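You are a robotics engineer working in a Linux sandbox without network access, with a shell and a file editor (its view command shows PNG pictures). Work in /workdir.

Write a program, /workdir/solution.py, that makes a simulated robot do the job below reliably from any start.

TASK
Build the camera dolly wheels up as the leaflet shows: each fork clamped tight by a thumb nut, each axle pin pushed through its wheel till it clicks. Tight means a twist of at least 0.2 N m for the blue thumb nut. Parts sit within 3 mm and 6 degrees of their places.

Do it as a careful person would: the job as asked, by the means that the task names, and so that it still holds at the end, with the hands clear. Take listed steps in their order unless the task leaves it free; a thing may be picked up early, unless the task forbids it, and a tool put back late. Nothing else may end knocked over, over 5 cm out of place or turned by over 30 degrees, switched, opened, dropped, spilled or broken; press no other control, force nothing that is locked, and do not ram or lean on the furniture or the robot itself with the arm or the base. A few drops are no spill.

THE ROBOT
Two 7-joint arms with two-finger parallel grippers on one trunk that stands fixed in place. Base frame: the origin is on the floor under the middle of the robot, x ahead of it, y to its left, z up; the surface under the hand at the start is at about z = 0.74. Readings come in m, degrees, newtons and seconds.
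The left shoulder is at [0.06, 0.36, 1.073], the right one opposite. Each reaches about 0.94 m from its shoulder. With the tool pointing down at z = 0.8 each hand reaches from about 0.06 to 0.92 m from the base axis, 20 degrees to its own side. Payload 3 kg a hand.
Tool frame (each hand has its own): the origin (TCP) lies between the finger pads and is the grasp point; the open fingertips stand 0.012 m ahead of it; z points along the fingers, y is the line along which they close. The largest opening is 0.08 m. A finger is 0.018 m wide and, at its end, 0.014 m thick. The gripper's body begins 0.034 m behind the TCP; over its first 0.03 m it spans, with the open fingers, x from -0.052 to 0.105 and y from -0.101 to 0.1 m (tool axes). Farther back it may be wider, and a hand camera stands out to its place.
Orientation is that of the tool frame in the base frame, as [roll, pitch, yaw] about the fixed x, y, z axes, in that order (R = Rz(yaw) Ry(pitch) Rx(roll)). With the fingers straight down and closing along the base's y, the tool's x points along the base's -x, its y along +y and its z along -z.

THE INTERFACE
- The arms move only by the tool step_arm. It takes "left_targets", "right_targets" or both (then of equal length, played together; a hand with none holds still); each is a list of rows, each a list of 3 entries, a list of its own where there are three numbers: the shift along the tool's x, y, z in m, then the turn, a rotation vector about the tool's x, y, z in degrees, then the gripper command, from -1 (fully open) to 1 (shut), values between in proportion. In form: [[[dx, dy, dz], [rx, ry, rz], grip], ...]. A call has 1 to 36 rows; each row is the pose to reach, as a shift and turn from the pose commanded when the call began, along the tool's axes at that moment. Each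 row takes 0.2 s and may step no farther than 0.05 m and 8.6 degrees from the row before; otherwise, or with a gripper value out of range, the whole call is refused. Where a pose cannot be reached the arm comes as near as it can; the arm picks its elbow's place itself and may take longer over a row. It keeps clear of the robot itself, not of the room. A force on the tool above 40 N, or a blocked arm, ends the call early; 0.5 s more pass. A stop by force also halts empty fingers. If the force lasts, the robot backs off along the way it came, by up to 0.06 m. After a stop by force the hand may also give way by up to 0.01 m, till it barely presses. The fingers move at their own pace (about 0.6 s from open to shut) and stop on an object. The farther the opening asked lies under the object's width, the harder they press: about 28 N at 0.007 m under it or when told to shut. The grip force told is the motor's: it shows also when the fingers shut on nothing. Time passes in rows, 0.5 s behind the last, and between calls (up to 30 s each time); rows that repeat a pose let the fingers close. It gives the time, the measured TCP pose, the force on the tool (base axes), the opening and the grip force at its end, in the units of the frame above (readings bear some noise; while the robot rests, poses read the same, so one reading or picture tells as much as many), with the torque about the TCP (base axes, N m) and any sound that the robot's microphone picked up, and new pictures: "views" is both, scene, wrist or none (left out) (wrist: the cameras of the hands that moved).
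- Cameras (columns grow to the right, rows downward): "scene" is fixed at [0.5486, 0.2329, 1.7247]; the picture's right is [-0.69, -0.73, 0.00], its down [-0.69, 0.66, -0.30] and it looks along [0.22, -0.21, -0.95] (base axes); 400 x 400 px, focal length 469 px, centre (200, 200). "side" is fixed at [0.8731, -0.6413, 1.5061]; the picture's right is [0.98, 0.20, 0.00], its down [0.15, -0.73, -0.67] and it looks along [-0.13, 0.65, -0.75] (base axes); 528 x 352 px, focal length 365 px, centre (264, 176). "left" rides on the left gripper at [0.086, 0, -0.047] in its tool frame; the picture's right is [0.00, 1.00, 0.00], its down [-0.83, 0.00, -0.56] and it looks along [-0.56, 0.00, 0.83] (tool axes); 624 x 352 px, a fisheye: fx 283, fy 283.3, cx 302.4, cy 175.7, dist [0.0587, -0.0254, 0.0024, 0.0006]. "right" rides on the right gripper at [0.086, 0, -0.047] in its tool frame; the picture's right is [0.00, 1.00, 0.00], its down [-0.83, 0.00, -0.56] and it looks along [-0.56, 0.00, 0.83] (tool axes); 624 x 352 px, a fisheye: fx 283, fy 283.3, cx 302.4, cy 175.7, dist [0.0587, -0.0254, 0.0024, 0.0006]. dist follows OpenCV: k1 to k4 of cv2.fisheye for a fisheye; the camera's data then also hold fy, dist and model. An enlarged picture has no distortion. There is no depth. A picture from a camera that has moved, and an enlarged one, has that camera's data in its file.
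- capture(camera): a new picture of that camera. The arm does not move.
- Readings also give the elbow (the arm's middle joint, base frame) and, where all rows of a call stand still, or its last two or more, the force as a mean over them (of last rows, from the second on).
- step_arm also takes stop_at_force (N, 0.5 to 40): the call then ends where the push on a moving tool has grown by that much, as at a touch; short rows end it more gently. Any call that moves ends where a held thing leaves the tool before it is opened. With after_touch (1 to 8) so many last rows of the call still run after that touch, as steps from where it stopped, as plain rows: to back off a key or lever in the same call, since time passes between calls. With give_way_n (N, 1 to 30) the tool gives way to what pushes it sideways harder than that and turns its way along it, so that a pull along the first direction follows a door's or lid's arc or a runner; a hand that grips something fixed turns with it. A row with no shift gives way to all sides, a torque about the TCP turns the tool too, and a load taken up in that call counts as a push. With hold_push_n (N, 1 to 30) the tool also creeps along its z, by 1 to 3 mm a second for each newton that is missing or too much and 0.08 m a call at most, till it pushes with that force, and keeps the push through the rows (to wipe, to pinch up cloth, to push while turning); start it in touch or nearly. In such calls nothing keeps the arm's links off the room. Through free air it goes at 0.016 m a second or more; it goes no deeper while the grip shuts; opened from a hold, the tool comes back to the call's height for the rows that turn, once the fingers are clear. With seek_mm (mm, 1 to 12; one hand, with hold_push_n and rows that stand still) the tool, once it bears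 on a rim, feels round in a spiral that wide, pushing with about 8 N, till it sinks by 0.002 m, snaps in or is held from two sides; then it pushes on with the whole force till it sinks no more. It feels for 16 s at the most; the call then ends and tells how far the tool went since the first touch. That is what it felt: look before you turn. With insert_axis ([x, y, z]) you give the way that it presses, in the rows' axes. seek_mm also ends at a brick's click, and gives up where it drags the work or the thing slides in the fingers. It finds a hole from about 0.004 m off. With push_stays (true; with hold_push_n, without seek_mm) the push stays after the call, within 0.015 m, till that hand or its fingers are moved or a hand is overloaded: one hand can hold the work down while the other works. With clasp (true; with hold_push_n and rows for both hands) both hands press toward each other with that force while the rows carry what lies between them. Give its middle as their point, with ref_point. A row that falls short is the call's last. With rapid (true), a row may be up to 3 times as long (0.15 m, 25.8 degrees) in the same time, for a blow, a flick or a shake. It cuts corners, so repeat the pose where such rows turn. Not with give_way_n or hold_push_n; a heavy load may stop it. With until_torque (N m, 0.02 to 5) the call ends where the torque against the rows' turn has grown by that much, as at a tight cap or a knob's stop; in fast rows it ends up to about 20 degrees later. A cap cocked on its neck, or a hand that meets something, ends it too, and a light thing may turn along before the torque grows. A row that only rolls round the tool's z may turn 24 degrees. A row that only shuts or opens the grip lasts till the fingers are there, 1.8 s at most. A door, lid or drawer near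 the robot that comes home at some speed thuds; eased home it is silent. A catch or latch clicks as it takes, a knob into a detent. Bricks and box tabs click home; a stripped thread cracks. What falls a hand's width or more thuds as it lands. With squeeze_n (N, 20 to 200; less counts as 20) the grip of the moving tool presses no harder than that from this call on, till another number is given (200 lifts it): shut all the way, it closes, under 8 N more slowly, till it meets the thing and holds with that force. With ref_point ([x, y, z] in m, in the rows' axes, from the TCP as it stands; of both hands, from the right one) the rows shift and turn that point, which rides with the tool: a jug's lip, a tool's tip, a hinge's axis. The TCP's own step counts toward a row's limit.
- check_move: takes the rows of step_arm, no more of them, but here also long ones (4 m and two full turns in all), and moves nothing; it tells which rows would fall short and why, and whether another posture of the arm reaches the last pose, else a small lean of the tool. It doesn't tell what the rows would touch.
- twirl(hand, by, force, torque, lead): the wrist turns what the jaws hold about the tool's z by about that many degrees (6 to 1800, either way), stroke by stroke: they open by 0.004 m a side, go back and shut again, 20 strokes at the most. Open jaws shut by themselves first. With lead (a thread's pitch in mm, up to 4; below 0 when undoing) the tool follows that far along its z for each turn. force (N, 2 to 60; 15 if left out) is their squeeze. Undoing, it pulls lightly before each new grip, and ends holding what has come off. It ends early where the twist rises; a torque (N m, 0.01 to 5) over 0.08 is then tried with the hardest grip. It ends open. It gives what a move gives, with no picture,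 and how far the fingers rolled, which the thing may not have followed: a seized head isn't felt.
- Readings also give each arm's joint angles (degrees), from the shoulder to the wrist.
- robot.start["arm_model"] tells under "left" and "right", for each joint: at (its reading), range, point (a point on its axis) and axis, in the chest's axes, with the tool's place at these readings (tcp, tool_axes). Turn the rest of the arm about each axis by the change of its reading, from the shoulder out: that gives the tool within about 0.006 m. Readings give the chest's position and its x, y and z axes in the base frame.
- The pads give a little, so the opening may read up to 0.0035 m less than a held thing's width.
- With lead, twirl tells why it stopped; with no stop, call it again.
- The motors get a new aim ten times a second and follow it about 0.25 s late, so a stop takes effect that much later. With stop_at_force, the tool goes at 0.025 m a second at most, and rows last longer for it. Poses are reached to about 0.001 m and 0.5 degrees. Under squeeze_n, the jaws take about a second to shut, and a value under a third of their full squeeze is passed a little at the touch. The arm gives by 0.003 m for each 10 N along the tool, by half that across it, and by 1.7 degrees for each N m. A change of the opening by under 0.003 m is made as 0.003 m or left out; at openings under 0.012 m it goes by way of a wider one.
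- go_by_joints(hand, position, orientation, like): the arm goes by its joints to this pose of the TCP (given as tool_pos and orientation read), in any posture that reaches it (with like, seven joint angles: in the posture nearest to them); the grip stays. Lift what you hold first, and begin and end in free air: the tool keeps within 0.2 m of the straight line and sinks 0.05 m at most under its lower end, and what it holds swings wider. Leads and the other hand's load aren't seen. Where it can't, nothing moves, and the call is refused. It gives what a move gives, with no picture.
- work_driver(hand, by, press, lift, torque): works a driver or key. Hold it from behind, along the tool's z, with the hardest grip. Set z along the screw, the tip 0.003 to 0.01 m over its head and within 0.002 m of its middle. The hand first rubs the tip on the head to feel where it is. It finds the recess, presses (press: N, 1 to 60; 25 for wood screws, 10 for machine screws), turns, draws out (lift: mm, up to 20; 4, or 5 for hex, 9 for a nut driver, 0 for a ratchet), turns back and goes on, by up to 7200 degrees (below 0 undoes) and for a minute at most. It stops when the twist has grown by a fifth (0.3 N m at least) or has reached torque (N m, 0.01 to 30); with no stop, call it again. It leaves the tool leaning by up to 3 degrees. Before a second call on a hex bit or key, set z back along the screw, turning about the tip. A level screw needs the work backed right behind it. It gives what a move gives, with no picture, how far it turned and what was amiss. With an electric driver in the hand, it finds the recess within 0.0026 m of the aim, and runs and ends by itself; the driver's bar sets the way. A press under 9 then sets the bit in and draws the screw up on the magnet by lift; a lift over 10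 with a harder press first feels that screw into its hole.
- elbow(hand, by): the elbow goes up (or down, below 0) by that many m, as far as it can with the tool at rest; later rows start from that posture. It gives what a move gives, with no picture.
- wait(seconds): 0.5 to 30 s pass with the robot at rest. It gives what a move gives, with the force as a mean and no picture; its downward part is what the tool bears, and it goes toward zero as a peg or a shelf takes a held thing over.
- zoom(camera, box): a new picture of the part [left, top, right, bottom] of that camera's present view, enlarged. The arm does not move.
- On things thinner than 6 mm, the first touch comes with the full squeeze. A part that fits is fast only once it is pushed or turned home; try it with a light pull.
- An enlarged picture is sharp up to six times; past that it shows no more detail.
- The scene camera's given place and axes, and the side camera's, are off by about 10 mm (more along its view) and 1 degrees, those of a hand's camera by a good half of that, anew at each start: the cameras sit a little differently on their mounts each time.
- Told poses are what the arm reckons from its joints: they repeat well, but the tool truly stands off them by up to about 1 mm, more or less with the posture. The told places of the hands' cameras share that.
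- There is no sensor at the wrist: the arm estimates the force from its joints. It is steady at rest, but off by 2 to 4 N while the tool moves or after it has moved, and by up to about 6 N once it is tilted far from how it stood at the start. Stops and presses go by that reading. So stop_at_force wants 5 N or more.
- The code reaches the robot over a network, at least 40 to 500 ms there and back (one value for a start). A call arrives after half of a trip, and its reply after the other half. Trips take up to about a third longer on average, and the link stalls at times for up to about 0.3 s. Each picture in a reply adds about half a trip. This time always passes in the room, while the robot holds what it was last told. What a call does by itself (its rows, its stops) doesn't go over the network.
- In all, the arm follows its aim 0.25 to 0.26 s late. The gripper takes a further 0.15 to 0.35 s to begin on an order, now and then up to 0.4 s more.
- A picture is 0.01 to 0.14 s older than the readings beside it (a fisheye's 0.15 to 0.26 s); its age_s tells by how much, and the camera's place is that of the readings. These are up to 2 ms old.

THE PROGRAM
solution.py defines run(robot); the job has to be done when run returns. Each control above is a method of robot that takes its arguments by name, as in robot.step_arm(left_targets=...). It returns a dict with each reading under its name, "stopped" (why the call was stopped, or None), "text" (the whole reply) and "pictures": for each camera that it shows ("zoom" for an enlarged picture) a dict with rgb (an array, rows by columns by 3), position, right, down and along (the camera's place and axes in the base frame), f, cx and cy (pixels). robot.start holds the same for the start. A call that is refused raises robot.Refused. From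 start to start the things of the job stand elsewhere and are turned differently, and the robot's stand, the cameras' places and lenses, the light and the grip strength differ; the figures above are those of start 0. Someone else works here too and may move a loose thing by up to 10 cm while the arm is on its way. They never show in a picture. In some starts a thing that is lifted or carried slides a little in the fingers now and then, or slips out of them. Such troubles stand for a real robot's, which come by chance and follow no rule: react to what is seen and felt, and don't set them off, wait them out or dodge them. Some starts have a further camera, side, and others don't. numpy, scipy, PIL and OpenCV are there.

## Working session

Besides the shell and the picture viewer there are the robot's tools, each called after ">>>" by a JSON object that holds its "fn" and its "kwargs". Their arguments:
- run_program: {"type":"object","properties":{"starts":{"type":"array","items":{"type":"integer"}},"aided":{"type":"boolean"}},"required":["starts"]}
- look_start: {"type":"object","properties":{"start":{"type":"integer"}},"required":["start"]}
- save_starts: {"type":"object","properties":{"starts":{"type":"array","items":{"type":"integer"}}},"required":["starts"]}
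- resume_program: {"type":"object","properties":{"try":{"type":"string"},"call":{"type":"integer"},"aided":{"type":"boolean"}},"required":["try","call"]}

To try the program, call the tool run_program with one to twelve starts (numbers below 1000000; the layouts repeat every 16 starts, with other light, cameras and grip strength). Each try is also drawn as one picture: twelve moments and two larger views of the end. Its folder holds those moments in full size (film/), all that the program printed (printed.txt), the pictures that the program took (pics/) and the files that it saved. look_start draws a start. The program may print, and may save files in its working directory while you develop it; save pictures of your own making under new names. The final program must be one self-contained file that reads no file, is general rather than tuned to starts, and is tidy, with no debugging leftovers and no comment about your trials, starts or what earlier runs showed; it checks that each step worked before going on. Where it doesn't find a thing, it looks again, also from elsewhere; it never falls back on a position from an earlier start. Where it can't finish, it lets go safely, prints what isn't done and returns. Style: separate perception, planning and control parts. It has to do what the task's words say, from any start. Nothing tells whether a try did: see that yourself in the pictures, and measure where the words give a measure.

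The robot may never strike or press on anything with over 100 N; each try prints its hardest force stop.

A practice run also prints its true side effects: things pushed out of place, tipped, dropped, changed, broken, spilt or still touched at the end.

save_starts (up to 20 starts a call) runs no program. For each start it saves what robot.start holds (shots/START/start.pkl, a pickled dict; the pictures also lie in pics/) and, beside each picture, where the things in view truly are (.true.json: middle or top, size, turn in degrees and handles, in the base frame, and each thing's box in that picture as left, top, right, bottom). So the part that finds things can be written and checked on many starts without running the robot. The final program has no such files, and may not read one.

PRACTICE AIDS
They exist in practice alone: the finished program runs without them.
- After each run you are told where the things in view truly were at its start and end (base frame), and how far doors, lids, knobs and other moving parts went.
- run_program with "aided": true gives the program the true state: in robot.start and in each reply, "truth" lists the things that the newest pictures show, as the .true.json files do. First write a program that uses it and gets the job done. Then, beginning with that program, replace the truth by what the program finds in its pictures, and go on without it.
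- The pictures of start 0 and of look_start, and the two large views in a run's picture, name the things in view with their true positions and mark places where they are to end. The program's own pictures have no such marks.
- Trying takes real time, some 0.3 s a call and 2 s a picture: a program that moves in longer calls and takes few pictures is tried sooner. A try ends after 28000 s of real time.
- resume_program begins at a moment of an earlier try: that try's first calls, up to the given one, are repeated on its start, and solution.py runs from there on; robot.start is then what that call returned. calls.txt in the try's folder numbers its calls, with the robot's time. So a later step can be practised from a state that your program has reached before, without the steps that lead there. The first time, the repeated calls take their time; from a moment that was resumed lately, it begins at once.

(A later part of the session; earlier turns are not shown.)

```bash
cd /workdir; cat src/00_head.py src/10_shapes.py src/20_vision.py
```

```text
"""Builds the camera dolly wheels up: forks, thumb nuts, wheels, axle pins, in the leaflet's order.

Lengths are in mm and angles in degrees; a pose is a 4 x 4 matrix in the robot's base frame.
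The parts of this file: geometry, part shapes, perception, planning, control and the job itself.
"""
import copy
import itertools
from collections import deque, namedtuple
from contextlib import contextmanager, suppress
from functools import partial

import cv2
import numpy as np
from scipy.optimize import least_squares
from scipy.spatial.transform import Rotation

# ----------------------------------------------------------------------------------------------
# Geometry
# ----------------------------------------------------------------------------------------------

X, Y, Z = np.eye(3)


def pose(place=(0, 0, 0), yaw=0.0, rotation=None):
    result = np.eye(4)
    c, s = np.cos(np.radians(yaw)), np.sin(np.radians(yaw))
    result[:3, :3] = [[c, -s, 0], [s, c, 0], [0, 0, 1]] if rotation is None else rotation
    result[:3, 3] = place
    return result


def turn(vector):
    """The pose that turns by a rotation vector."""
    return pose(rotation=cv2.Rodrigues(np.radians(np.asarray(vector, float)))[0])


def inverse(frame):
    return pose(-frame[:3, :3].T @ frame[:3, 3], rotation=frame[:3, :3].T)


def apply(frame, points):
    return np.asarray(points, float) @ frame[:3, :3].T + frame[:3, 3]


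def shifted(frame, shift):
    """The pose moved along the base's axes."""
    return pose(shift) @ frame


def nudged(frame, step):
    """The pose moved by three shifts and three turns along its own axes."""
    return frame @ pose(step[:3]) @ turn(step[3:])


def difference(start, end):
    """The step that nudges one pose into the other."""
    between = inverse(start) @ end
    return np.r_[between[:3, 3], Rotation.from_matrix(between[:3, :3]).as_rotvec(degrees=True)]


def within(first, second, distance, angle):
    step = difference(first, second)
    return np.linalg.norm(step[:3]) < distance and np.linalg.norm(step[3:]) < angle


def bearing(vector):
    return np.degrees(np.arctan2(vector[1], vector[0]))


def yaw_of(frame):
    return bearing(frame[:3, 0])


def wrapped(angle):
    return (angle + 180.0) % 360.0 - 180.0


def unit(vectors):
    return vectors / (np.linalg.norm(vectors, axis=-1, keepdims=True) + 1e-12)


def best_of(scored, default=None):
    """The entry whose first item is the highest."""
    return max(scored, key=lambda entry: entry[0], default=default)


def cheapest(costed):
    """The entry whose first item is the lowest, if there is any."""
    return min(costed, key=lambda entry: entry[0], default=None)


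def tool_pose(place, heading, lean=0.0):
    """Fingers down, the hand's camera looking along the heading; lean tips the fingers that way."""
    return pose(place, heading) @ turn((0, -lean, 0)) @ pose(rotation=np.diag([-1.0, 1.0, -1.0]))


def heading_of(tool):
    return bearing(tool[:3, 1]) - 90.0


def lean_of(tool):
    """The angle between the fingers and straight down."""
    return np.degrees(np.arccos(np.clip(-tool[2, 2], -1, 1)))


# ----------------------------------------------------------------------------------------------
# Part shapes
# ----------------------------------------------------------------------------------------------

TABLE_Z = 740.0
DECK_HALF = (124.9, 89.7)
DECK_TOP = 8.0
STUD_AT = (50.0, 60.0)
STUD_RADIUS = 4.0
STUD_HEIGHT = 13.0
THREAD_PITCH = 1.25
DOWEL_X = 27.0
WALLS = (40.0, 45.0, 65.0, 70.0)
SLOT_X = 55.0
FORK_TOP = 40.5
AXLE_Z = 32.0
NUT_SEAT_Z = 5.1
WHEEL_RADIUS = 25.1
PIN_HEAD = 18.0
PIN_SHAFT = 36.0


class Shape:
    """A rigid part as a camera sees it: edges, the sides of turned bodies and the solids that hide them.

    A row of edges holds a point, its tangent, the normals of the two faces and whether the edge is sharp.
    A row of sides holds a point of the axis, the axis, the radius there and the slope of the profile.
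    """

    def __init__(self, spacing):
        self.spacing = spacing
        self.edges = np.zeros((0, 13))
        self.sides = np.zeros((0, 9))
        self.boxes = []
        self.rods = []
        self._sketches = {}

    @property
    def points(self):
        return self.edges[:, :3]

    def _add(self, points, tangents, face_a, face_b, sharp):
        columns = np.broadcast_arrays(points, tangents, face_a, face_b)
        flags = np.full((len(points), 1), float(sharp))
        self.edges = np.vstack([self.edges, np.hstack([*columns, flags])])

    def _shares(self, length):
        count = max(1, int(round(length / self.spacing)))
        return (np.arange(count)[:, None] + 0.5) / count

    def edge(self, start, end, face_a, face_b):
        """A straight edge between two faces, given by their normals."""
        start, span = np.array(start, float), np.subtract(end, start)
        points = start + span * self._shares(np.linalg.norm(span))
        self._add(points, unit(span), face_a, face_b, True)

    def turned(self, origin, axis, profile, count, sharp=(), sides=True):
        """A body of revolution with a profile of (height, radius), its inside on the axis's side.

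        The rings listed as sharp are edges wherever they show; the others only on the skyline.
        """
        origin, profile = np.array(origin, float), np.array(profile, float)
        first = unit(np.cross(axis, Y))
        angles = 2 * np.pi * (np.arange(count)[:, None] + 0.5) / count
        radial = np.cos(angles) * first + np.sin(angles) * np.cross(axis, first)
        slopes = unit(np.diff(profile, axis=0))
        faces = [along * radial - outward * axis for along, outward in slopes]
        for k in range(1, len(profile) - 1):
            points = origin + profile[k, 0] * axis + profile[k, 1] * radial
            self._add(points, np.cross(axis, radial), faces[k - 1], faces[k], k in sharp)
        for low, high, slope in zip(profile[:-1], profile[1:], slopes):
            if sides and high[0] - low[0] > 1.5:
                for height, radius in low + (high - low) * self._shares(1.5 * np.linalg.norm(high - low)):
                    self.sides = np.vstack([self.sides, np.r_[origin + height * axis, axis, radius, slope]])

    def ring(self, centre, axis, radius, count):
        """A circle on a flat face."""
        self.turned(centre, axis, [(0, radius + 1), (0, radius), (0, 0)], count, sharp=(1,))

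    def around(self, point, radius):
        """What lies of this shape within a radius of a point."""
        piece = copy.copy(self)
        piece.edges, piece.sides = (rows[np.linalg.norm(rows[:, :3] - point, axis=1) < radius]
                                    for rows in (self.edges, self.sides))
        piece._sketches = {}
        return piece

    def outline(self, eye):
        """Points and tangents of the edges that show from a place in the part's own frame."""
        sight = unit(eye - self.points)
        facing = np.stack([(sight * self.edges[:, k:k + 3]).sum(1) for k in (6, 9)])
        shows = (facing.max(0) > 0.05) & ((self.edges[:, 12] > 0) | (facing.min(0) < 0.05))
        points, tangents = [self.points[shows]], [self.edges[shows, 3:6]]
        centre, axis = self.sides[:, :3], self.sides[:, 3:6]
        radius, along, outward = self.sides[:, 6:].T
        height = ((eye - centre) * axis).sum(1)
        across = eye - centre - height[:, None] * axis
        cosine = (radius + height * outward / along) / (np.linalg.norm(across, axis=1) + 1e-9)
        grazed = np.abs(cosine) < 0.95
        sine = np.sqrt(1 - np.clip(cosine, -1, 1) ** 2)
        for sign in (-1, 1):
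            radial = cosine[:, None] * unit(across) + sign * sine[:, None] * np.cross(axis, unit(across))
            points.append((centre + radius[:, None] * radial)[grazed])
            tangents.append((along[:, None] * axis + outward[:, None] * radial)[grazed])
        points, tangents = np.vstack(points), np.vstack(tangents)
        free = ~self.hides(points, eye, -0.6)
        return points[free], tangents[free]

    def sketch(self, eye):
        """A thinned outline from about that place, kept for the next time."""
        pitch = 2.0 ** np.round(np.log2(np.linalg.norm(eye) / 7))
        key = tuple(np.round(eye / pitch) * pitch)
        if key not in self._sketches:
            points, tangents = self.outline(np.array(key))
            stride = 1 + len(points) // 120
            self._sketches[key] = points[::stride].copy(), tangents[::stride].copy()
        return self._sketches[key]

    def hides(self, points, eye, margin):
        """Which points lie behind the part's solids, these grown by the margin."""
        hidden = np.zeros(len(points), bool)
        rays = eye - points + 1e-9
        for low, high in self.boxes:
            enter, leave = (np.subtract(low, margin) - points) / rays, (np.add(high, margin) - points) / rays
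            near, far = np.minimum(enter, leave).max(1), np.maximum(enter, leave).min(1)
            hidden |= (far > np.maximum(near, 0)) & (near < 1)
        for origin, axis, low, high, radius in self.rods:
            height, rise = (points - origin) @ axis, rays @ axis + 1e-9
            enter, leave = (low - margin - height) / rise, (high + margin - height) / rise
            near, far = np.maximum(np.minimum(enter, leave), 0), np.minimum(np.maximum(enter, leave), 1)
            offset, drift = points - origin - np.outer(height, axis), rays - np.outer(rise, axis)
            closest = np.clip(-(offset * drift).sum(1) / (drift * drift).sum(1), near, far)
            hidden |= (far > near) & (np.linalg.norm(offset + closest[:, None] * drift, axis=1) < radius + margin)
        return hidden


def deck_shape():
    """Origin under the middle, x along the long side."""
    shape, (long, short) = Shape(6.0), DECK_HALF
    for sign, (z, face) in itertools.product((-1, 1), ((DECK_TOP - 0.7, Z), (0.3, -Z))):
        shape.edge((13 - long, sign * short, z), (long - 13, sign * short, z), face, sign * Y)
        shape.edge((sign * long, 13 - short, z), (sign * long, short - 13, z), face, sign * X)
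    for radius in (8.4, 4.35):
        shape.ring((0, 0, DECK_TOP + 0.3), Z, radius, 20)
    shape.spacing = 2.5
    stud = [(0, 0), (0, STUD_RADIUS), (STUD_HEIGHT - 1, STUD_RADIUS), (STUD_HEIGHT, STUD_RADIUS - 1), (STUD_HEIGHT, 0)]
    dowel = [(0, 0), (0, 3), (2.7, 3), (4, 1.85), (4, 0)]
    for end, side in itertools.product((-1, 1), repeat=2):
        foot = np.array([end * STUD_AT[0], side * STUD_AT[1], DECK_TOP])
        shape.turned(foot, Z, stud, 14, sharp=(3,))
        shape.rods.append((foot, Z, 0, STUD_HEIGHT - 0.5, STUD_RADIUS))
        shape.turned(foot + end * DOWEL_X * X, Z, dowel, 10, sharp=(2, 3), sides=False)
    return shape


def fork_shape():
    """Origin under the stud's hole, x toward the walls."""
    shape, tail, plate_half, wall_half = Shape(3.0), -14.0, 19.0, 18.0
    for z, hole_z, end, face in ((4.0, 3.4, WALLS[0], Z), (0.25, 0.25, WALLS[-1], -Z)):
        shape.edge((tail, -plate_half, z), (tail, plate_half, z), face, -X)
        for sign in (-1, 1):
            shape.edge((tail, sign * plate_half, z), (end, sign * plate_half, z), face, sign * Y)
        shape.ring((0, 0, hole_z), face, 4.15, 14)
        shape.ring((DOWEL_X, 0, hole_z), face, 3.2, 12)
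    shape.edge((WALLS[-1], -plate_half, 0.25), (WALLS[-1], plate_half, 0.25), -Z, X)
    shape.boxes.append(((tail, -plate_half, 0), (WALLS[-1], plate_half, 3.4)))
    for x, face in zip(WALLS, (-X, X, -X, X)):
        shape.edge((x, -wall_half, FORK_TOP), (x, wall_half, FORK_TOP), Z, face)
        shape.ring((x, 0, AXLE_Z), face, 4.5, 12)
        for sign in (-1, 1):
            shape.edge((x, sign * wall_half, 15), (x, sign * wall_half, FORK_TOP), sign * Y, face)
    for inner, outer in (WALLS[:2], WALLS[2:]):
        shape.boxes.append(((inner, -wall_half, 0), (outer, wall_half, FORK_TOP)))
        for sign in (-1, 1):
            shape.edge((inner, sign * wall_half, FORK_TOP), (outer, sign * wall_half, FORK_TOP), Z, sign * Y)
    shape.boxes.append(((WALLS[1], -wall_half, 0), (WALLS[2], wall_half, 8)))
    return shape


def hole_shape():
    """The rim of the axle's hole in a fork's outer wall, in the fork's frame."""
    shape = Shape(1.0)
    shape.ring((WALLS[-1], 0, AXLE_Z), X, 4.5, 90)
    return shape


def nut_shape():
    """Origin under the middle of its boss, z up."""
    shape = Shape(3.0)
    shape.turned((0, 0, 0), Z, [(0, 0), (0, 8.4), (5, 8.4)], 24, sharp=(1,))
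    shape.turned((0, 0, 0), Z, [(5, 0), (5, 12.7), (16, 12.7), (16, 0)], 32, sharp=(1, 2))
    for z, face in ((0, -Z), (16, Z)):
        shape.ring((0, 0, z), face, 4.2, 24)
    shape.rods += [(np.zeros(3), Z, 5, 16, 12.7), (np.zeros(3), Z, 0, 5, 8.4)]
    return shape


def wheel_shape():
    """Origin in the middle, x along the axle."""
    shape, flank = Shape(3.0), [(7.0, 24.55), (9.0, 22.4), (9.0, 0.0)]
    shape.turned((0, 0, 0), X, [(-x, radius) for x, radius in flank[::-1]] + [(0, WHEEL_RADIUS)] + flank, 48)
    for sign, (x, radius, count) in itertools.product((-1, 1), ((8.5, 16.0, 24), (9.0, 9.5, 16), (9.0, 5.0, 12))):
        shape.ring((sign * x, 0, 0), sign * X, radius, count)
    shape.rods.append((np.zeros(3), X, -8.3, 8.3, 23.3))
    return shape


def pin_shape():
    """Origin where the shaft leaves the head, x toward the head."""
    shape = Shape(2.5)
    head = [(0, 0), (0, 6.8), (1.1, 7.9), (PIN_HEAD - 1.1, 7.9), (PIN_HEAD, 6.8), (PIN_HEAD, 0)]
    shape.turned((0, 0, 0), X, head, 24, sharp=(1,))
    shape.turned((0, 0, 0), X, [(-PIN_SHAFT, 0), (-PIN_SHAFT, 1), (5.5 - PIN_SHAFT, 3), (0, 3)], 8)
    shape.rods.append((np.zeros(3), X, 0, PIN_HEAD, 7.9))
    return shape


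def gripper_shape(opening):
    """The fingers and the gripper's body, in the tool frame."""
    shape = Shape(1.0)
    sections = ((0, 14.5, -6, 12), (3, 21, -14, -6), (5, 27, -34, -14))
    for sign, (near, far, top, bottom) in itertools.product((-1, 1), sections):
        low, high = sorted(sign * (opening / 2 + y) for y in (near, far))
        shape.boxes.append(((-9, low, top), (9, high, bottom)))
    shape.boxes.append(((-22, -100, -90), (22, 100, -34)))
    return shape


SHAPES = {"deck": deck_shape(), "fork": fork_shape(), "nut": nut_shape(), "wheel": wheel_shape(), "pin": pin_shape(),
          "hole": hole_shape()}
MIDDLES = {"deck": (0, 0, 8), "fork": (28, 0, 15), "nut": (0, 0, 10), "wheel": (0, 0, 0), "pin": (-9, 0, 0)}
RADII = {"deck": 150.0, "fork": 48.0, "nut": 15.0, "wheel": 27.0, "pin": 28.0}


def middle(kind, frame):
    return apply(frame, MIDDLES[kind])


def lowest(kind, frame):
    return apply(frame, SHAPES[kind].points)[:, 2].min()


# ----------------------------------------------------------------------------------------------
# Perception: laying a shape on the edges of a picture
# ----------------------------------------------------------------------------------------------

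# How far each of a pose's six axes may stray in a fit.
RESTING = (30.0, 30.0, 0.3, 0.1, 0.1, 30.0)
LEVEL = (30.0, 30.0, 10.0, 1.0, 1.0, 30.0)
FREE = (20.0, 20.0, 20.0, 15.0, 15.0, 15.0)

DIRECTIONS = 8


def lens_project(lens, local):
    """Pixels of points given in a camera's own frame."""
    if "dist" not in lens:
        return local[..., :2] / np.maximum(local[..., 2:], 1.0) * lens["f"] + (lens["cx"], lens["cy"])
    off_axis = np.linalg.norm(local[..., :2], axis=-1, keepdims=True) + 1e-9
    angle = np.arctan2(off_axis, local[..., 2:])
    bent = angle * (1 + sum(k * angle ** (2 * n + 2) for n, k in enumerate(lens["dist"])))
    return local[..., :2] / off_axis * bent * (lens["f"], lens["fy"]) + (lens["cx"], lens["cy"])


class View:
    """A hand camera's picture, with the tool's pose, the camera's mount and what may hide a part."""

    def __init__(self, picture, tool, mount, opening):
        self.lens, self.rgb, self.tool = picture, picture["rgb"], tool
        self.remount(mount)
        self.blockers = [(gripper_shape(opening), tool)]
        smooth = cv2.GaussianBlur(self.rgb.astype(np.float32), (0, 0), 0.8)
        red, green, blue = cv2.split(np.log(smooth + 14.0))
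        tone = cv2.merge([(red + green + blue) / 3, 0.9 * (red - green), 0.9 * (blue - green)])
        self.slopes = [cv2.Sobel(tone, cv2.CV_32F, *order, scale=1 / 8) for order in ((1, 0), (0, 1))]
        self.grain = 0.002 + float(np.median(np.sqrt((self.slopes[0] ** 2 + self.slopes[1] ** 2).sum(2))))
        red, green, blue = cv2.split(np.log(smooth + 6.0))
        self.colours = {"nut": (blue - red > 0.5) & (blue - green > 0.15) & (green - red > 0.08),
                        "wheel": (green - red > 0.25) & (green - blue > 0.12),
                        "pin": (red - green > 0.55) & (red - green > 2.2 * (green - blue))}
        self._maps = {}

    def remount(self, mount):
        self.camera = self.tool @ mount
        self._to_camera = inverse(self.camera)

    def behind(self, things):
        """The same view, knowing that these things hide what lies behind them."""
        view = copy.copy(self)
        view.blockers = self.blockers + [(SHAPES[kind], frame) for kind, frame in things]
        return view

    def without(self, things):
        """The same view with the edges and the colour of these things wiped, so that they pass for no other."""
        view = self.behind(things)
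        kept = np.ones(self.rgb.shape[:2], np.uint8)
        view.colours = {kind: mask.astype(np.uint8) for kind, mask in self.colours.items()}
        for kind, frame in things:
            pixels = np.rint(self.outline(SHAPES[kind], frame, blocked=False)[1]).astype(np.int32)
            for pixel in pixels.tolist():
                cv2.circle(kept, pixel, int(1.5 + 1.8 * self.scale(frame[:3, 3])), 0, -1)
            if kind in view.colours:
                cv2.fillConvexPoly(view.colours[kind], cv2.convexHull(pixels), 0)
        view.colours = {kind: mask * kept for kind, mask in view.colours.items()}
        view.slopes, view._maps = [slope * kept[..., None] for slope in self.slopes], {}
        return view

    def project(self, points):
        return lens_project(self.lens, apply(self._to_camera, points))

    def inside(self, pixels, border=3):
        return ((pixels >= border) & (pixels < np.array(self.rgb.shape[1::-1]) - border)).all(-1)

    def scale(self, point):
        """Pixels per mm near a point."""
        return self.lens["f"] / np.linalg.norm(point - self.camera[:3, 3])

    def on_plane(self, pixels, height):
        """Where the rays of pixels meet a level plane."""
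        flat = (np.asarray(pixels, float) - (self.lens["cx"], self.lens["cy"])) / self.lens["f"]
        rays, eye = np.c_[flat, np.ones(len(flat))] @ self.camera[:3, :3].T, self.camera[:3, 3]
        return eye + rays * (height - eye[2]) / np.minimum(rays[:, 2:], -0.05)

    def unblocked(self, points):
        free = np.ones(len(points), bool)
        for shape, frame in self.blockers:
            back = inverse(frame)
            free &= ~shape.hides(apply(back, points), apply(back, self.camera[:3, 3]), 0.4)
        return free

    def outline(self, shape, frame, rough=False, blocked=True):
        """The shape's edge points that show, in its own frame, with their pixels and normals."""
        eye = apply(inverse(frame), self.camera[:3, 3])
        points, tangents = shape.sketch(eye) if rough else shape.outline(eye)
        world = apply(frame, points)
        pixels = self.project(world)
        run = self.project(apply(frame, points + tangents)) - pixels
        keep = np.linalg.norm(run, axis=1) > 0.25 * self.scale(frame[:3, 3])
        if blocked:
            keep &= self.inside(pixels) & self.unblocked(world)
        return points[keep], pixels[keep], unit(run[keep])[:, ::-1] * (1, -1)

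    def edge_maps(self, slack):
        """For each direction, how clearly an edge lies across it within so many pixels."""
        if slack not in self._maps:
            angles = np.pi * np.arange(DIRECTIONS) / DIRECTIONS
            xx, xy, yy = ((a * b).sum(2) for a, b in itertools.combinations_with_replacement(self.slopes, 2))
            across = [np.sqrt(np.abs(c * c * xx + 2 * c * s * xy + s * s * yy)).astype(np.float32)
                      for c, s in zip(np.cos(angles), np.sin(angles))]
            disc = cv2.getStructuringElement(cv2.MORPH_ELLIPSE, (2 * slack + 1,) * 2)
            maps = []
            for k in range(DIRECTIONS):
                clear = np.maximum(across[k] - 1.3 * across[k - DIRECTIONS // 2], 0) ** 2
                maps.append(cv2.blur(cv2.dilate(clear / (clear + (3 * self.grain) ** 2), disc), (3, 3)))
            maps = np.array(maps) - 0.5 * np.mean(maps, axis=0)
            maps[:, [0, -1], :] = maps[:, :, [0, -1]] = 0.1
            self._maps[slack] = maps
        return self._maps[slack]

    def nearest_edges(self, pixels, normals, span):
        """For each pixel the offset along its normal to the likeliest edge, and that edge's clearness."""
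        steps = np.arange(-np.ceil(span) - 1, np.ceil(span) + 1.1, 0.5)
        spots = (pixels[:, None] + steps[:, None] * normals[:, None]).astype(np.float32)
        sx, sy = (cv2.remap(slope, spots, None, cv2.INTER_CUBIC, borderMode=cv2.BORDER_REPLICATE)
                  for slope in self.slopes)
        nx, ny = normals[:, 0, None, None], normals[:, 1, None, None]
        across, along = np.linalg.norm(sx * nx + sy * ny, axis=2), np.linalg.norm(sx * ny - sy * nx, axis=2)
        before, centre, after = across[:, :-2], across[:, 1:-1], across[:, 2:]
        clear = np.maximum(centre - along[:, 1:-1], 0) * ((centre >= before) & (centre > after))
        merit = np.sqrt(clear) * np.exp(-0.5 * (steps[1:-1] / (0.7 * span)) ** 2)
        best = np.arange(len(pixels)), merit.argmax(1)
        fraction = (before - after)[best] / (2 * (before - 2 * centre + after)[best] - 1e-9)
        clearness = clear[best] ** 2 / (clear[best] ** 2 + (2.5 * self.grain) ** 2)
        return steps[1:-1][best[1]] + 0.5 * np.clip(fraction, -1, 1), clearness


def best_shift(view, shape, frame, axes, half, step, blocked=True):
    """The score and the pose of the shape's best shift along two axes, on a grid."""
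    points, pixels, normals = view.outline(shape, frame, rough=True, blocked=blocked)
    world = apply(frame, points)
    if view.inside(pixels).sum() < 12:
        return -1.0, frame
    maps = view.edge_maps(max(1, int(round(0.5 * step * view.scale(frame[:3, 3])))))
    line = np.arange(-(half // step), half // step + 1) * step
    shifts = np.stack(np.meshgrid(line, line), axis=-1).reshape(-1, 2)
    rates = np.stack([view.project(world + axis) - pixels for axis in axes], axis=-1)
    columns, rows = np.rint(pixels[..., None] + rates @ shifts.T).astype(int).transpose(1, 0, 2)
    bins = np.rint(np.arctan2(normals[:, 1], normals[:, 0]) / np.pi * DIRECTIONS).astype(int) % DIRECTIONS
    scores = maps[bins[:, None], rows.clip(0, maps.shape[1] - 1), columns.clip(0, maps.shape[2] - 1)].mean(0)
    return scores.max(), shifted(frame, shifts[scores.argmax()] @ np.array(axes))


def leaders(scored, count, same=partial(within, distance=5.0, angle=11.0)):
    """The best few of the scored poses that differ from one another."""
    best = []
    for score, frame in sorted(scored, key=lambda entry: -entry[0]):
        if not any(same(frame, other) for _, other in best):
            best.append((score, frame))
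            if len(best) == count:
                break
    return best


def edge_equations(view, shape, frame, span):
    """Weighted rows and right sides that tie a step of the pose to the edges seen."""
    points, pixels, normals = view.outline(shape, frame)
    if len(points) < 8:
        return np.zeros((0, 6)), np.zeros(0)
    scale = view.scale(frame[:3, 3])
    span = max(span * scale, 1.5)
    offsets, clearness = view.nearest_edges(pixels, normals, span)
    pull = np.stack([((view.project(apply(frame, points + 0.1 * axis)) - pixels) * normals).sum(1) / 0.1
                     for axis in (X, Y, Z)], axis=1)
    weights = np.sqrt(clearness / (1 + (offsets / (0.4 * span)) ** 2) ** 2) / max(0.6 * scale, 1.5)
    return np.hstack([pull, np.radians(np.cross(points, pull))]) * weights[:, None], offsets * weights


def support(view, shape, frame):
    """The share of the shape's outline that edges in the picture bear out."""
    _, pixels, normals = view.outline(shape, frame)
    if len(pixels) < 20:
        return 0.0
    slack = max(0.45 * view.scale(frame[:3, 3]), 0.9)
    offsets, clearness = view.nearest_edges(pixels, normals, 1.5 * slack)
    return float(np.mean(clearness * np.exp(-0.5 * (offsets / slack) ** 4)))


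def fit(view, shape, start, spread, spans=(2.5, 2.0, 1.5, 1.0, 0.8, 0.6, 0.6)):
    """The support and the pose that lays the outline on edges, sought within ever smaller spans."""
    frame, spread = start, np.array(spread, float)
    for span in spans:
        rows, sides = edge_equations(view, shape, frame, span)
        rows, sides = np.vstack([rows, np.diag(1 / spread)]), np.r_[sides, difference(frame, start) / spread]
        frame = nudged(frame, np.linalg.lstsq(rows, sides, rcond=None)[0])
    return support(view, shape, frame), frame
```

```bash
cd /workdir; cat src/25_find.py src/30_planning.py
```

```text
# ----------------------------------------------------------------------------------------------
# Perception: finding parts in a view
# ----------------------------------------------------------------------------------------------

WORK_AREA = ((545.0, -520.0), (965.0, 460.0))
TILE = 44.0

# How well an outline must be borne out for a glimpse, a sighting and a plain sighting.
GLIMPSED = 0.33
SEEN = 0.42
PLAIN = 0.65

# Heights over the table and turns of things as they are laid out; rolls and pitches of fallen ones.
REST_Z = {"deck": 0.0, "fork": 0.0, "nut": 0.0, "wheel": 31.0, "pin": 15.5}
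YAWS = {"deck": range(0, 180, 4), "fork": range(0, 360, 10), "nut": [0], "wheel": range(0, 180, 10),
        "pin": range(0, 360, 12)}
TILTS = {"fork": [*itertools.product((-20, 0, 20), (-15, 0, 15)), (45, 0), (-45, 0), (0, 35), (0, -35),
                  (90, 0), (-90, 0), (0, 90), (180, 0), (180, -34)],
         "nut": [(0, pitch) for pitch in (0, 25, 55, 90, 120, 155, 180)],
         "wheel": [(0, pitch) for pitch in (0, 20, 45, 70, 90)],
         "pin": [(0, pitch) for pitch in (-50, -25, -5, 15, 45, 90)]}

COLOUR_SPOTS = {"nut": [(9 * c, 9 * s, z) for c, s in ((1, 0), (0, 1), (-1, 0), (0, -1)) for z in (7, 10, 13)],
                "wheel": [(x, 22 * np.sin(a), 22 * np.cos(a)) for x in (-5, 5) for a in np.arange(10) * np.pi / 5],
                "pin": [(x, y, z) for x in (4, 9, 14) for y in (-3, 3) for z in (-3, 3)]}
GLARE = 200
FORK_TAIL = SHAPES["fork"].around((0, 0, 0), 38.0)

# How far a held part may stray from where it was gripped: by its weight alone, and in any way that the pads allow.
SAGGING = {"fork": (0.7, 2, 10, 15, 0.7, 0.7), "nut": (0.12, 0.7, 10, 0.7, 5, 0.01),
           "wheel": (0.7, 0.15, 10, 0.01, 0.7, 0.7), "pin": (0.12, 0.7, 10, 0.01, 15, 0.7)}
SLIDING = {"fork": (0.7, 10, 10, 15, 0.7, 0.7), "nut": (10, 0.7, 10, 0.7, 15, 0.01),
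           "wheel": (0.7, 10, 10, 0.01, 0.7, 0.7), "pin": (10, 0.7, 10, 0.01, 15, 0.7)}

NOMINAL_MOUNT = pose((86.0, 0.0, -47.5), rotation=np.column_stack(
    [Y, unit(np.array([-0.8275, 0, -0.5615])), unit(np.array([-0.5615, 0, 0.8275]))]))
MOUNT_SPREAD = np.array([6.0, 6.0, 6.0, 0.7, 0.7, 0.7])


def overlap(kind, first, second):
    """Whether two poses are too near for two parts of a kind."""
    return np.linalg.norm(middle(kind, first) - middle(kind, second)) < 0.5 * RADII[kind] + 12


def in_work_area(places):
    return np.all((places[..., :2] >= WORK_AREA[0]) & (places[..., :2] <= WORK_AREA[1]), axis=-1)


def at_rest(kind, frame):
    """The pose of a thing that lies there as it is laid out."""
    return pose((*frame[:2, 3], TABLE_Z + REST_Z[kind]), yaw_of(frame))


def is_at_rest(kind, frame):
    return np.abs(difference(frame, at_rest(kind, frame))).max() < 0.6


def shows_colour(view, kind, frame):
    """Whether a part shows its kind's colour there, if it has one."""
    if kind not in COLOUR_SPOTS:
        return True
    pixels = view.project(apply(frame, COLOUR_SPOTS[kind]))
    columns, rows = pixels[view.inside(pixels)].astype(int).T
    glaring = view.rgb[rows, columns].min(-1) >= GLARE
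    return view.colours[kind][rows, columns].sum() > 0.2 * (len(pixels) - glaring.sum())


def shown_share(view, kind, frame):
    """How much of a part's outline lies in the picture, hidden by nothing."""
    whole, shown = (len(view.outline(SHAPES[kind], frame, True, blocked)[0]) for blocked in (False, True))
    return shown / max(whole, 1)


def tiles(view, kind):
    """Places of the work area, a tile apart, that the view shows and where a part of this kind may lie."""
    if kind in COLOUR_SPOTS:
        pixels = np.argwhere(view.colours[kind][::2, ::2])[:, ::-1] * 2
        spots = np.vstack([view.on_plane(pixels, TABLE_Z + height) for height in (10, 35)])
        cells, counts = np.unique(np.round(spots[in_work_area(spots), :2] / TILE), axis=0, return_counts=True)
        return cells[counts >= 8] * TILE
    places = np.array(list(itertools.product(*(np.arange(low, high, TILE) for low, high in zip(*WORK_AREA)))))
    pixels = view.project(np.c_[places, np.full(len(places), TABLE_Z)])
    return places[view.inside(pixels, border=110 if kind == "deck" else 25)]


def rest_lies(kind):
    """The poses of a thing as it is laid out, its middle over the origin."""
    centred = pose(np.multiply(MIDDLES[kind], (-1, -1, 0)))
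    return [pose((TABLE_Z + REST_Z[kind]) * Z, yaw) @ centred for yaw in YAWS[kind]]


def fallen_lies(kind):
    """The poses of a part that has fallen on the table or on something low, its middle over the origin."""
    tilts = [turn(pitch * Y) @ turn(roll * X) @ pose(np.negative(MIDDLES[kind])) for roll, pitch in TILTS[kind]]
    heights = (6,) if kind == "fork" else (3, 22)
    return [pose((TABLE_Z + height - lowest(kind, tilt)) * Z, yaw) @ tilt
            for tilt in tilts for height in heights for yaw in range(0, 360, 12)]


def matches(view, kind, places, lies, spread, count):
    """Scored poses of parts of a kind that lie near these places in one of these ways, best first."""
    shape, found = SHAPES[kind], []
    scored = [best_shift(view, shape, shifted(lie, (*place, 0)), (X, Y), 0.56 * TILE, 3.5, blocked=False)
              for place in places for lie in lies]
    for _, start in leaders(scored, 3 * count):
        score, frame = fit(view, shape, start, spread, (4, 3, 3, 2.5, 2, 1.5, 1, 1))
        if kind == "fork":
            score = min(score, 1.4 * support(view, FORK_TAIL, frame))
        if (in_work_area(middle(kind, frame)) and -12 < lowest(kind, frame) - TABLE_Z < 60
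                and shows_colour(view, kind, frame) and shown_share(view, kind, frame) > 0.6):
            found.append((score, frame))
    return leaders(found, count, partial(overlap, kind))


def detect(view, kind, spread=RESTING, count=5):
    """Scored poses of the things of a kind that lie as they are laid out, best first."""
    return matches(view, kind, tiles(view, kind), rest_lies(kind), spread, count)


def detect_stray(view, kind, known, spot):
    """Scored poses of a part that is none of the known things, however it lies near a spot."""
    known = [(other, *fit(view, SHAPES[other], frame, LEVEL)) for other, frame in known
             if view.inside(view.project(middle(other, frame)), border=-80)]
    view = view.without([(other, frame) for other, score, frame in known if score >= GLIMPSED])
    found, places = detect(view, kind, count=2), tiles(view, kind)
    if kind == "fork":
        if found and found[0][0] >= PLAIN + 0.1:
            return found
        places = places[np.linalg.norm(places - spot[:2], axis=1) < 105]
    fallen = matches(view, kind, places, fallen_lies(kind), FREE, 8)
    return found + [(score - 0.04, frame) for score, frame in fallen]


def relocate(view, shape, frame, pivot, spread=RESTING, slack=14.0):
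    """The support and the pose of a thing near where it is expected, maybe turned a little about a pivot."""
    best = fit(view, shape, frame, spread)
    if best[0] < PLAIN:
        starts = [pose(pivot, yaw) @ pose(-pivot) @ frame for yaw in range(-15, 16, 3)]
        scored = [best_shift(view, shape, start, (X, Y), slack, 1.5) for start in starts]
        best = best_of([best] + [fit(view, shape, start, spread) for _, start in leaders(scored, 3)])
    return best


def held_pose(view, kind, frame):
    """The support and the pose of a part in the fingers, where it may have slid and swung."""
    shape = SHAPES[kind]
    sagged, starts = fit(view, shape, frame, SAGGING[kind]), [frame]
    if sagged[0] < PLAIN + 0.1:
        swings = [0] if kind == "wheel" else range(-30, 31, 5)
        swung = [view.tool @ turn(swing * Y) @ inverse(view.tool) @ frame for swing in swings]
        scored = [best_shift(view, shape, start, view.tool[:3, [0, 2]].T, 14.0, 1.5) for start in swung]
        starts += [start for _, start in leaders(scored, 4)]
    slid = best_of(fit(view, shape, start, SLIDING[kind]) for start in starts)
    return slid if slid[0] > sagged[0] + 0.12 else sagged


def along_its_way(view, kind, seat, axis, length):
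    """The support of a part that lies somewhere along an axis from a seat, and its step from that seat."""
    spread = np.r_[0.7 + 5 * np.abs(axis), np.ones(3)]
    score, frame = best_of(fit(view, SHAPES[kind], seat @ pose(way * axis), spread, (1.5, 1.2, 0.8, 0.6, 0.6))
                           for way in np.arange(0, length + 1, 2.0))
    return score * shows_colour(view, kind, frame), difference(seat, frame)


def solve_mount(sightings):
    """The camera's mount, the pose of a fork on the table that it saw from several sides, and the misfit."""
    marks = [(view, *view.outline(SHAPES["fork"], frame, rough=True)[:2], view.scale(frame[:3, 3]))
             for view, frame in sightings]
    first = sightings[0][1]

    def poses(step):
        return nudged(NOMINAL_MOUNT, step[:6]), pose((*step[6:8], TABLE_Z), step[8])

    def misfits(step):
        mount, fork = poses(step)
        errors = [(lens_project(view.lens, apply(inverse(view.tool @ mount) @ fork, points)) - pixels).ravel() / scale
                  for view, points, pixels, scale in marks]
        return np.concatenate([0.6 * step[:6] / MOUNT_SPREAD] + errors)

    result = least_squares(misfits, np.r_[np.zeros(6), first[:2, 3], yaw_of(first)])
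    return *poses(result.x), np.sqrt(np.mean(result.fun ** 2))


# ----------------------------------------------------------------------------------------------
# Planning: what the arms reach and what is known of the table
# ----------------------------------------------------------------------------------------------

SHOULDER = (60.0, 360.0, 1073.0)
WRIST_BACK = 207.0
WRIST_ASIDE = 88.0
ARM_SPAN = 703.0
ROLL_MIDDLE = -45.0
ROLL_SPAN = 150.0
MOST_INWARD = 26.0

STEPS = ("fork", "nut", "wheel", "pin")
SEATS = {"fork": pose(), "nut": pose((0, 0, NUT_SEAT_Z)), "wheel": pose((SLOT_X, 0, AXLE_Z)),
         "pin": pose((WALLS[-1], 0, AXLE_Z))}

# The room that a rack takes round a part that it holds: along x, along y, and its height.
RACKS = {"wheel": ((-28, 28), (-34, 34), 22), "pin": ((-62, 46), (-30, 30), 0)}
RACK_LENGTH = 140.0


def share_rack(first, second):
    return np.linalg.norm(first[:3, 3] - second[:3, 3]) < RACK_LENGTH


class Reach:
    """Which tool poses an arm can take, and lines between them that keep its wrist in range."""

    def __init__(self, sign):
        self.sign = sign
        self.shoulder = np.array(SHOULDER) * (1, sign, 1)

    def excess(self, tool):
        """By how much a pose lies too far out; negative if it is within reach."""
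        offset = tool[:3, 3] - WRIST_BACK * tool[:3, 2] - self.shoulder
        along = offset @ tool[:3, 2]
        return np.hypot(along, np.linalg.norm(offset - along * tool[:3, 2]) - WRIST_ASIDE) - ARM_SPAN

    def middle_heading(self, tool):
        return bearing(tool[:3, 3] - self.shoulder) + self.sign * ROLL_MIDDLE

    def roll(self, tool):
        """The wrist's roll from the middle of its range, counted like a heading."""
        return wrapped(heading_of(tool) - self.middle_heading(tool))

    def twist(self, tool):
        """How far the hand is turned from looking straight out from the shoulder."""
        return abs(self.roll(tool) + self.sign * ROLL_MIDDLE)

    def allows(self, *tools):
        for tool in tools:
            outward, sideways, _ = np.degrees(tool[:3, 2] @ pose(yaw=bearing(tool[:3, 3] - self.shoulder))[:3, :3])
            if self.excess(tool) > 0 or outward < -MOST_INWARD or abs(self.roll(tool)) > ROLL_SPAN - abs(sideways):
                return False
        return True

    def path(self, corners, stride):
        """Poses along lines through the corners, bent inward where reach ends, in steps that the robot takes."""
        poses = []
        for start, end in zip(corners[:-1], corners[1:]):
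            first, last = (self.middle_heading(tool) + self.roll(tool) for tool in (start, end))
            tilt_from, tilt_to = inverse(pose(start[:3, 3], first)) @ start, inverse(pose(end[:3, 3], last)) @ end
            tilt, shift = difference(tilt_from, tilt_to), end[:3, 3] - start[:3, 3]
            angle = abs(last - first) + np.linalg.norm(tilt)
            count = int(np.ceil(max(np.linalg.norm(shift) / stride, angle / 8.3) - 1e-6))
            farthest = max(0.0, self.excess(start), self.excess(end))
            for share in np.arange(1, count + 1) / max(count, 1):
                tool = pose(start[:3, 3] + share * shift, first + share * (last - first))
                tool = tool @ nudged(tilt_from, share * tilt)
                inward = unit((self.shoulder - tool[:3, 3]) * (1, 1, 0))
                poses.append(shifted(tool, max(0.0, self.excess(tool) - farthest) * inward))
        return poses or [corners[-1]]


class Site:
    """One corner of the deck: the kinds of part mounted there, and whether the next is set on already."""

    def __init__(self, end, side):
        self.offset = pose((end * STUD_AT[0], side * STUD_AT[1], DECK_TOP), 0 if end > 0 else 180)
        self.landmarks = SHAPES["deck"].around(apply(self.offset, 25 * X), 62.0)
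        self.name = ("near " if side > 0 else "far ") + ("left" if end > 0 else "right")
        self.parts = []
        self.begun = False


class Bench:
    """What is known of the things on the table."""

    def __init__(self):
        self.deck = None
        self.sites = [Site(end, side) for side in (1, -1) for end in (1, -1)]
        self.loose = {kind: [] for kind in STEPS}
        self.racked = []
        self.pulled_pins = []
        self.vanished = []
        self.failed_poses = []

    def seat(self, site, kind="fork"):
        return self.deck @ site.offset @ SEATS[kind]

    def due(self, kind):
        """The sites that are ready for a part of this kind."""
        return [site for site in self.sites if len(site.parts) == STEPS.index(kind)]

    def lacks(self, kind):
        """Whether fewer parts of a kind are known than are still needed."""
        return len(self.loose[kind]) < sum(kind not in site.parts and not site.begun for site in self.sites)

    def mounted(self):
        return [(kind, self.seat(site, kind)) for site in self.sites for kind in site.parts]

    def things(self, without=None):
        """The kinds and poses of all that is known, but for one loose part."""
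        loose = [(kind, part) for kind in STEPS for part in self.loose[kind] if part is not without]
        return [("deck", self.deck)] + self.mounted() + loose

    def knows(self, kind, part):
        return any(other == kind and overlap(kind, part, frame) for other, frame in self.things())

    def letdowns(self, kind, part):
        """How often a close look has not borne out a part that seemed to lie there."""
        return sum(other == kind and overlap(kind, part, frame) for other, frame in self.vanished)

    def failures(self, tool):
        """How often the hand has come to grief at about this pose."""
        return sum(within(failed, tool, 12.0, 25.0) for failed in self.failed_poses)

    def note(self, kind, part):
        self.loose[kind].append(part)
        if kind in RACKS and is_at_rest(kind, part):
            self.racked.append((kind, part))

    def note_rack_pull(self, pin, shift):
        """Moves all that lies in this pin's rack."""
        self.pulled_pins.append(pin)
        for part in [part for _, part in self.racked if share_rack(pin, part)]:
            part[:3, 3] += shift

    def site_holding(self, kind, part):
        """The site on whose stud this nut sits or in whose fork this pin sticks, if any."""
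        for site in self.due(kind) if kind in ("nut", "pin") else []:
            seat, axis = self.seat(site, kind), 2 if kind == "nut" else 0
            offset = difference(seat, part)[:3]
            if (seat[:3, axis] @ part[:3, axis] > 0.95 and -6 < offset[axis] < (14 if kind == "nut" else 30)
                    and np.linalg.norm(np.delete(offset, axis)) < 8):
                return site
        return None

    def forget(self, kind, part, gone=False):
        """Strikes a loose part off the list, and the rack round it if it is gone from its place."""
        self.loose[kind] = [other for other in self.loose[kind] if other is not part]
        self.racked = [entry for entry in self.racked if not (gone and entry[1] is part)]

    def rack_points(self):
        points = [np.zeros((0, 3))]
        for kind, part in self.racked:
            xs, ys, top = RACKS[kind]
            grid = itertools.product(np.linspace(*xs, 11), np.linspace(*ys, 9), [top - REST_Z[kind]])
            points.append(apply(part, list(grid)))
        return np.vstack(points)

    def obstacles(self, without=None):
        """Points on everything but one loose part."""
        points = [apply(frame, SHAPES[kind].points) for kind, frame in self.things(without)]
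        return np.vstack(points + [self.rack_points()])
```

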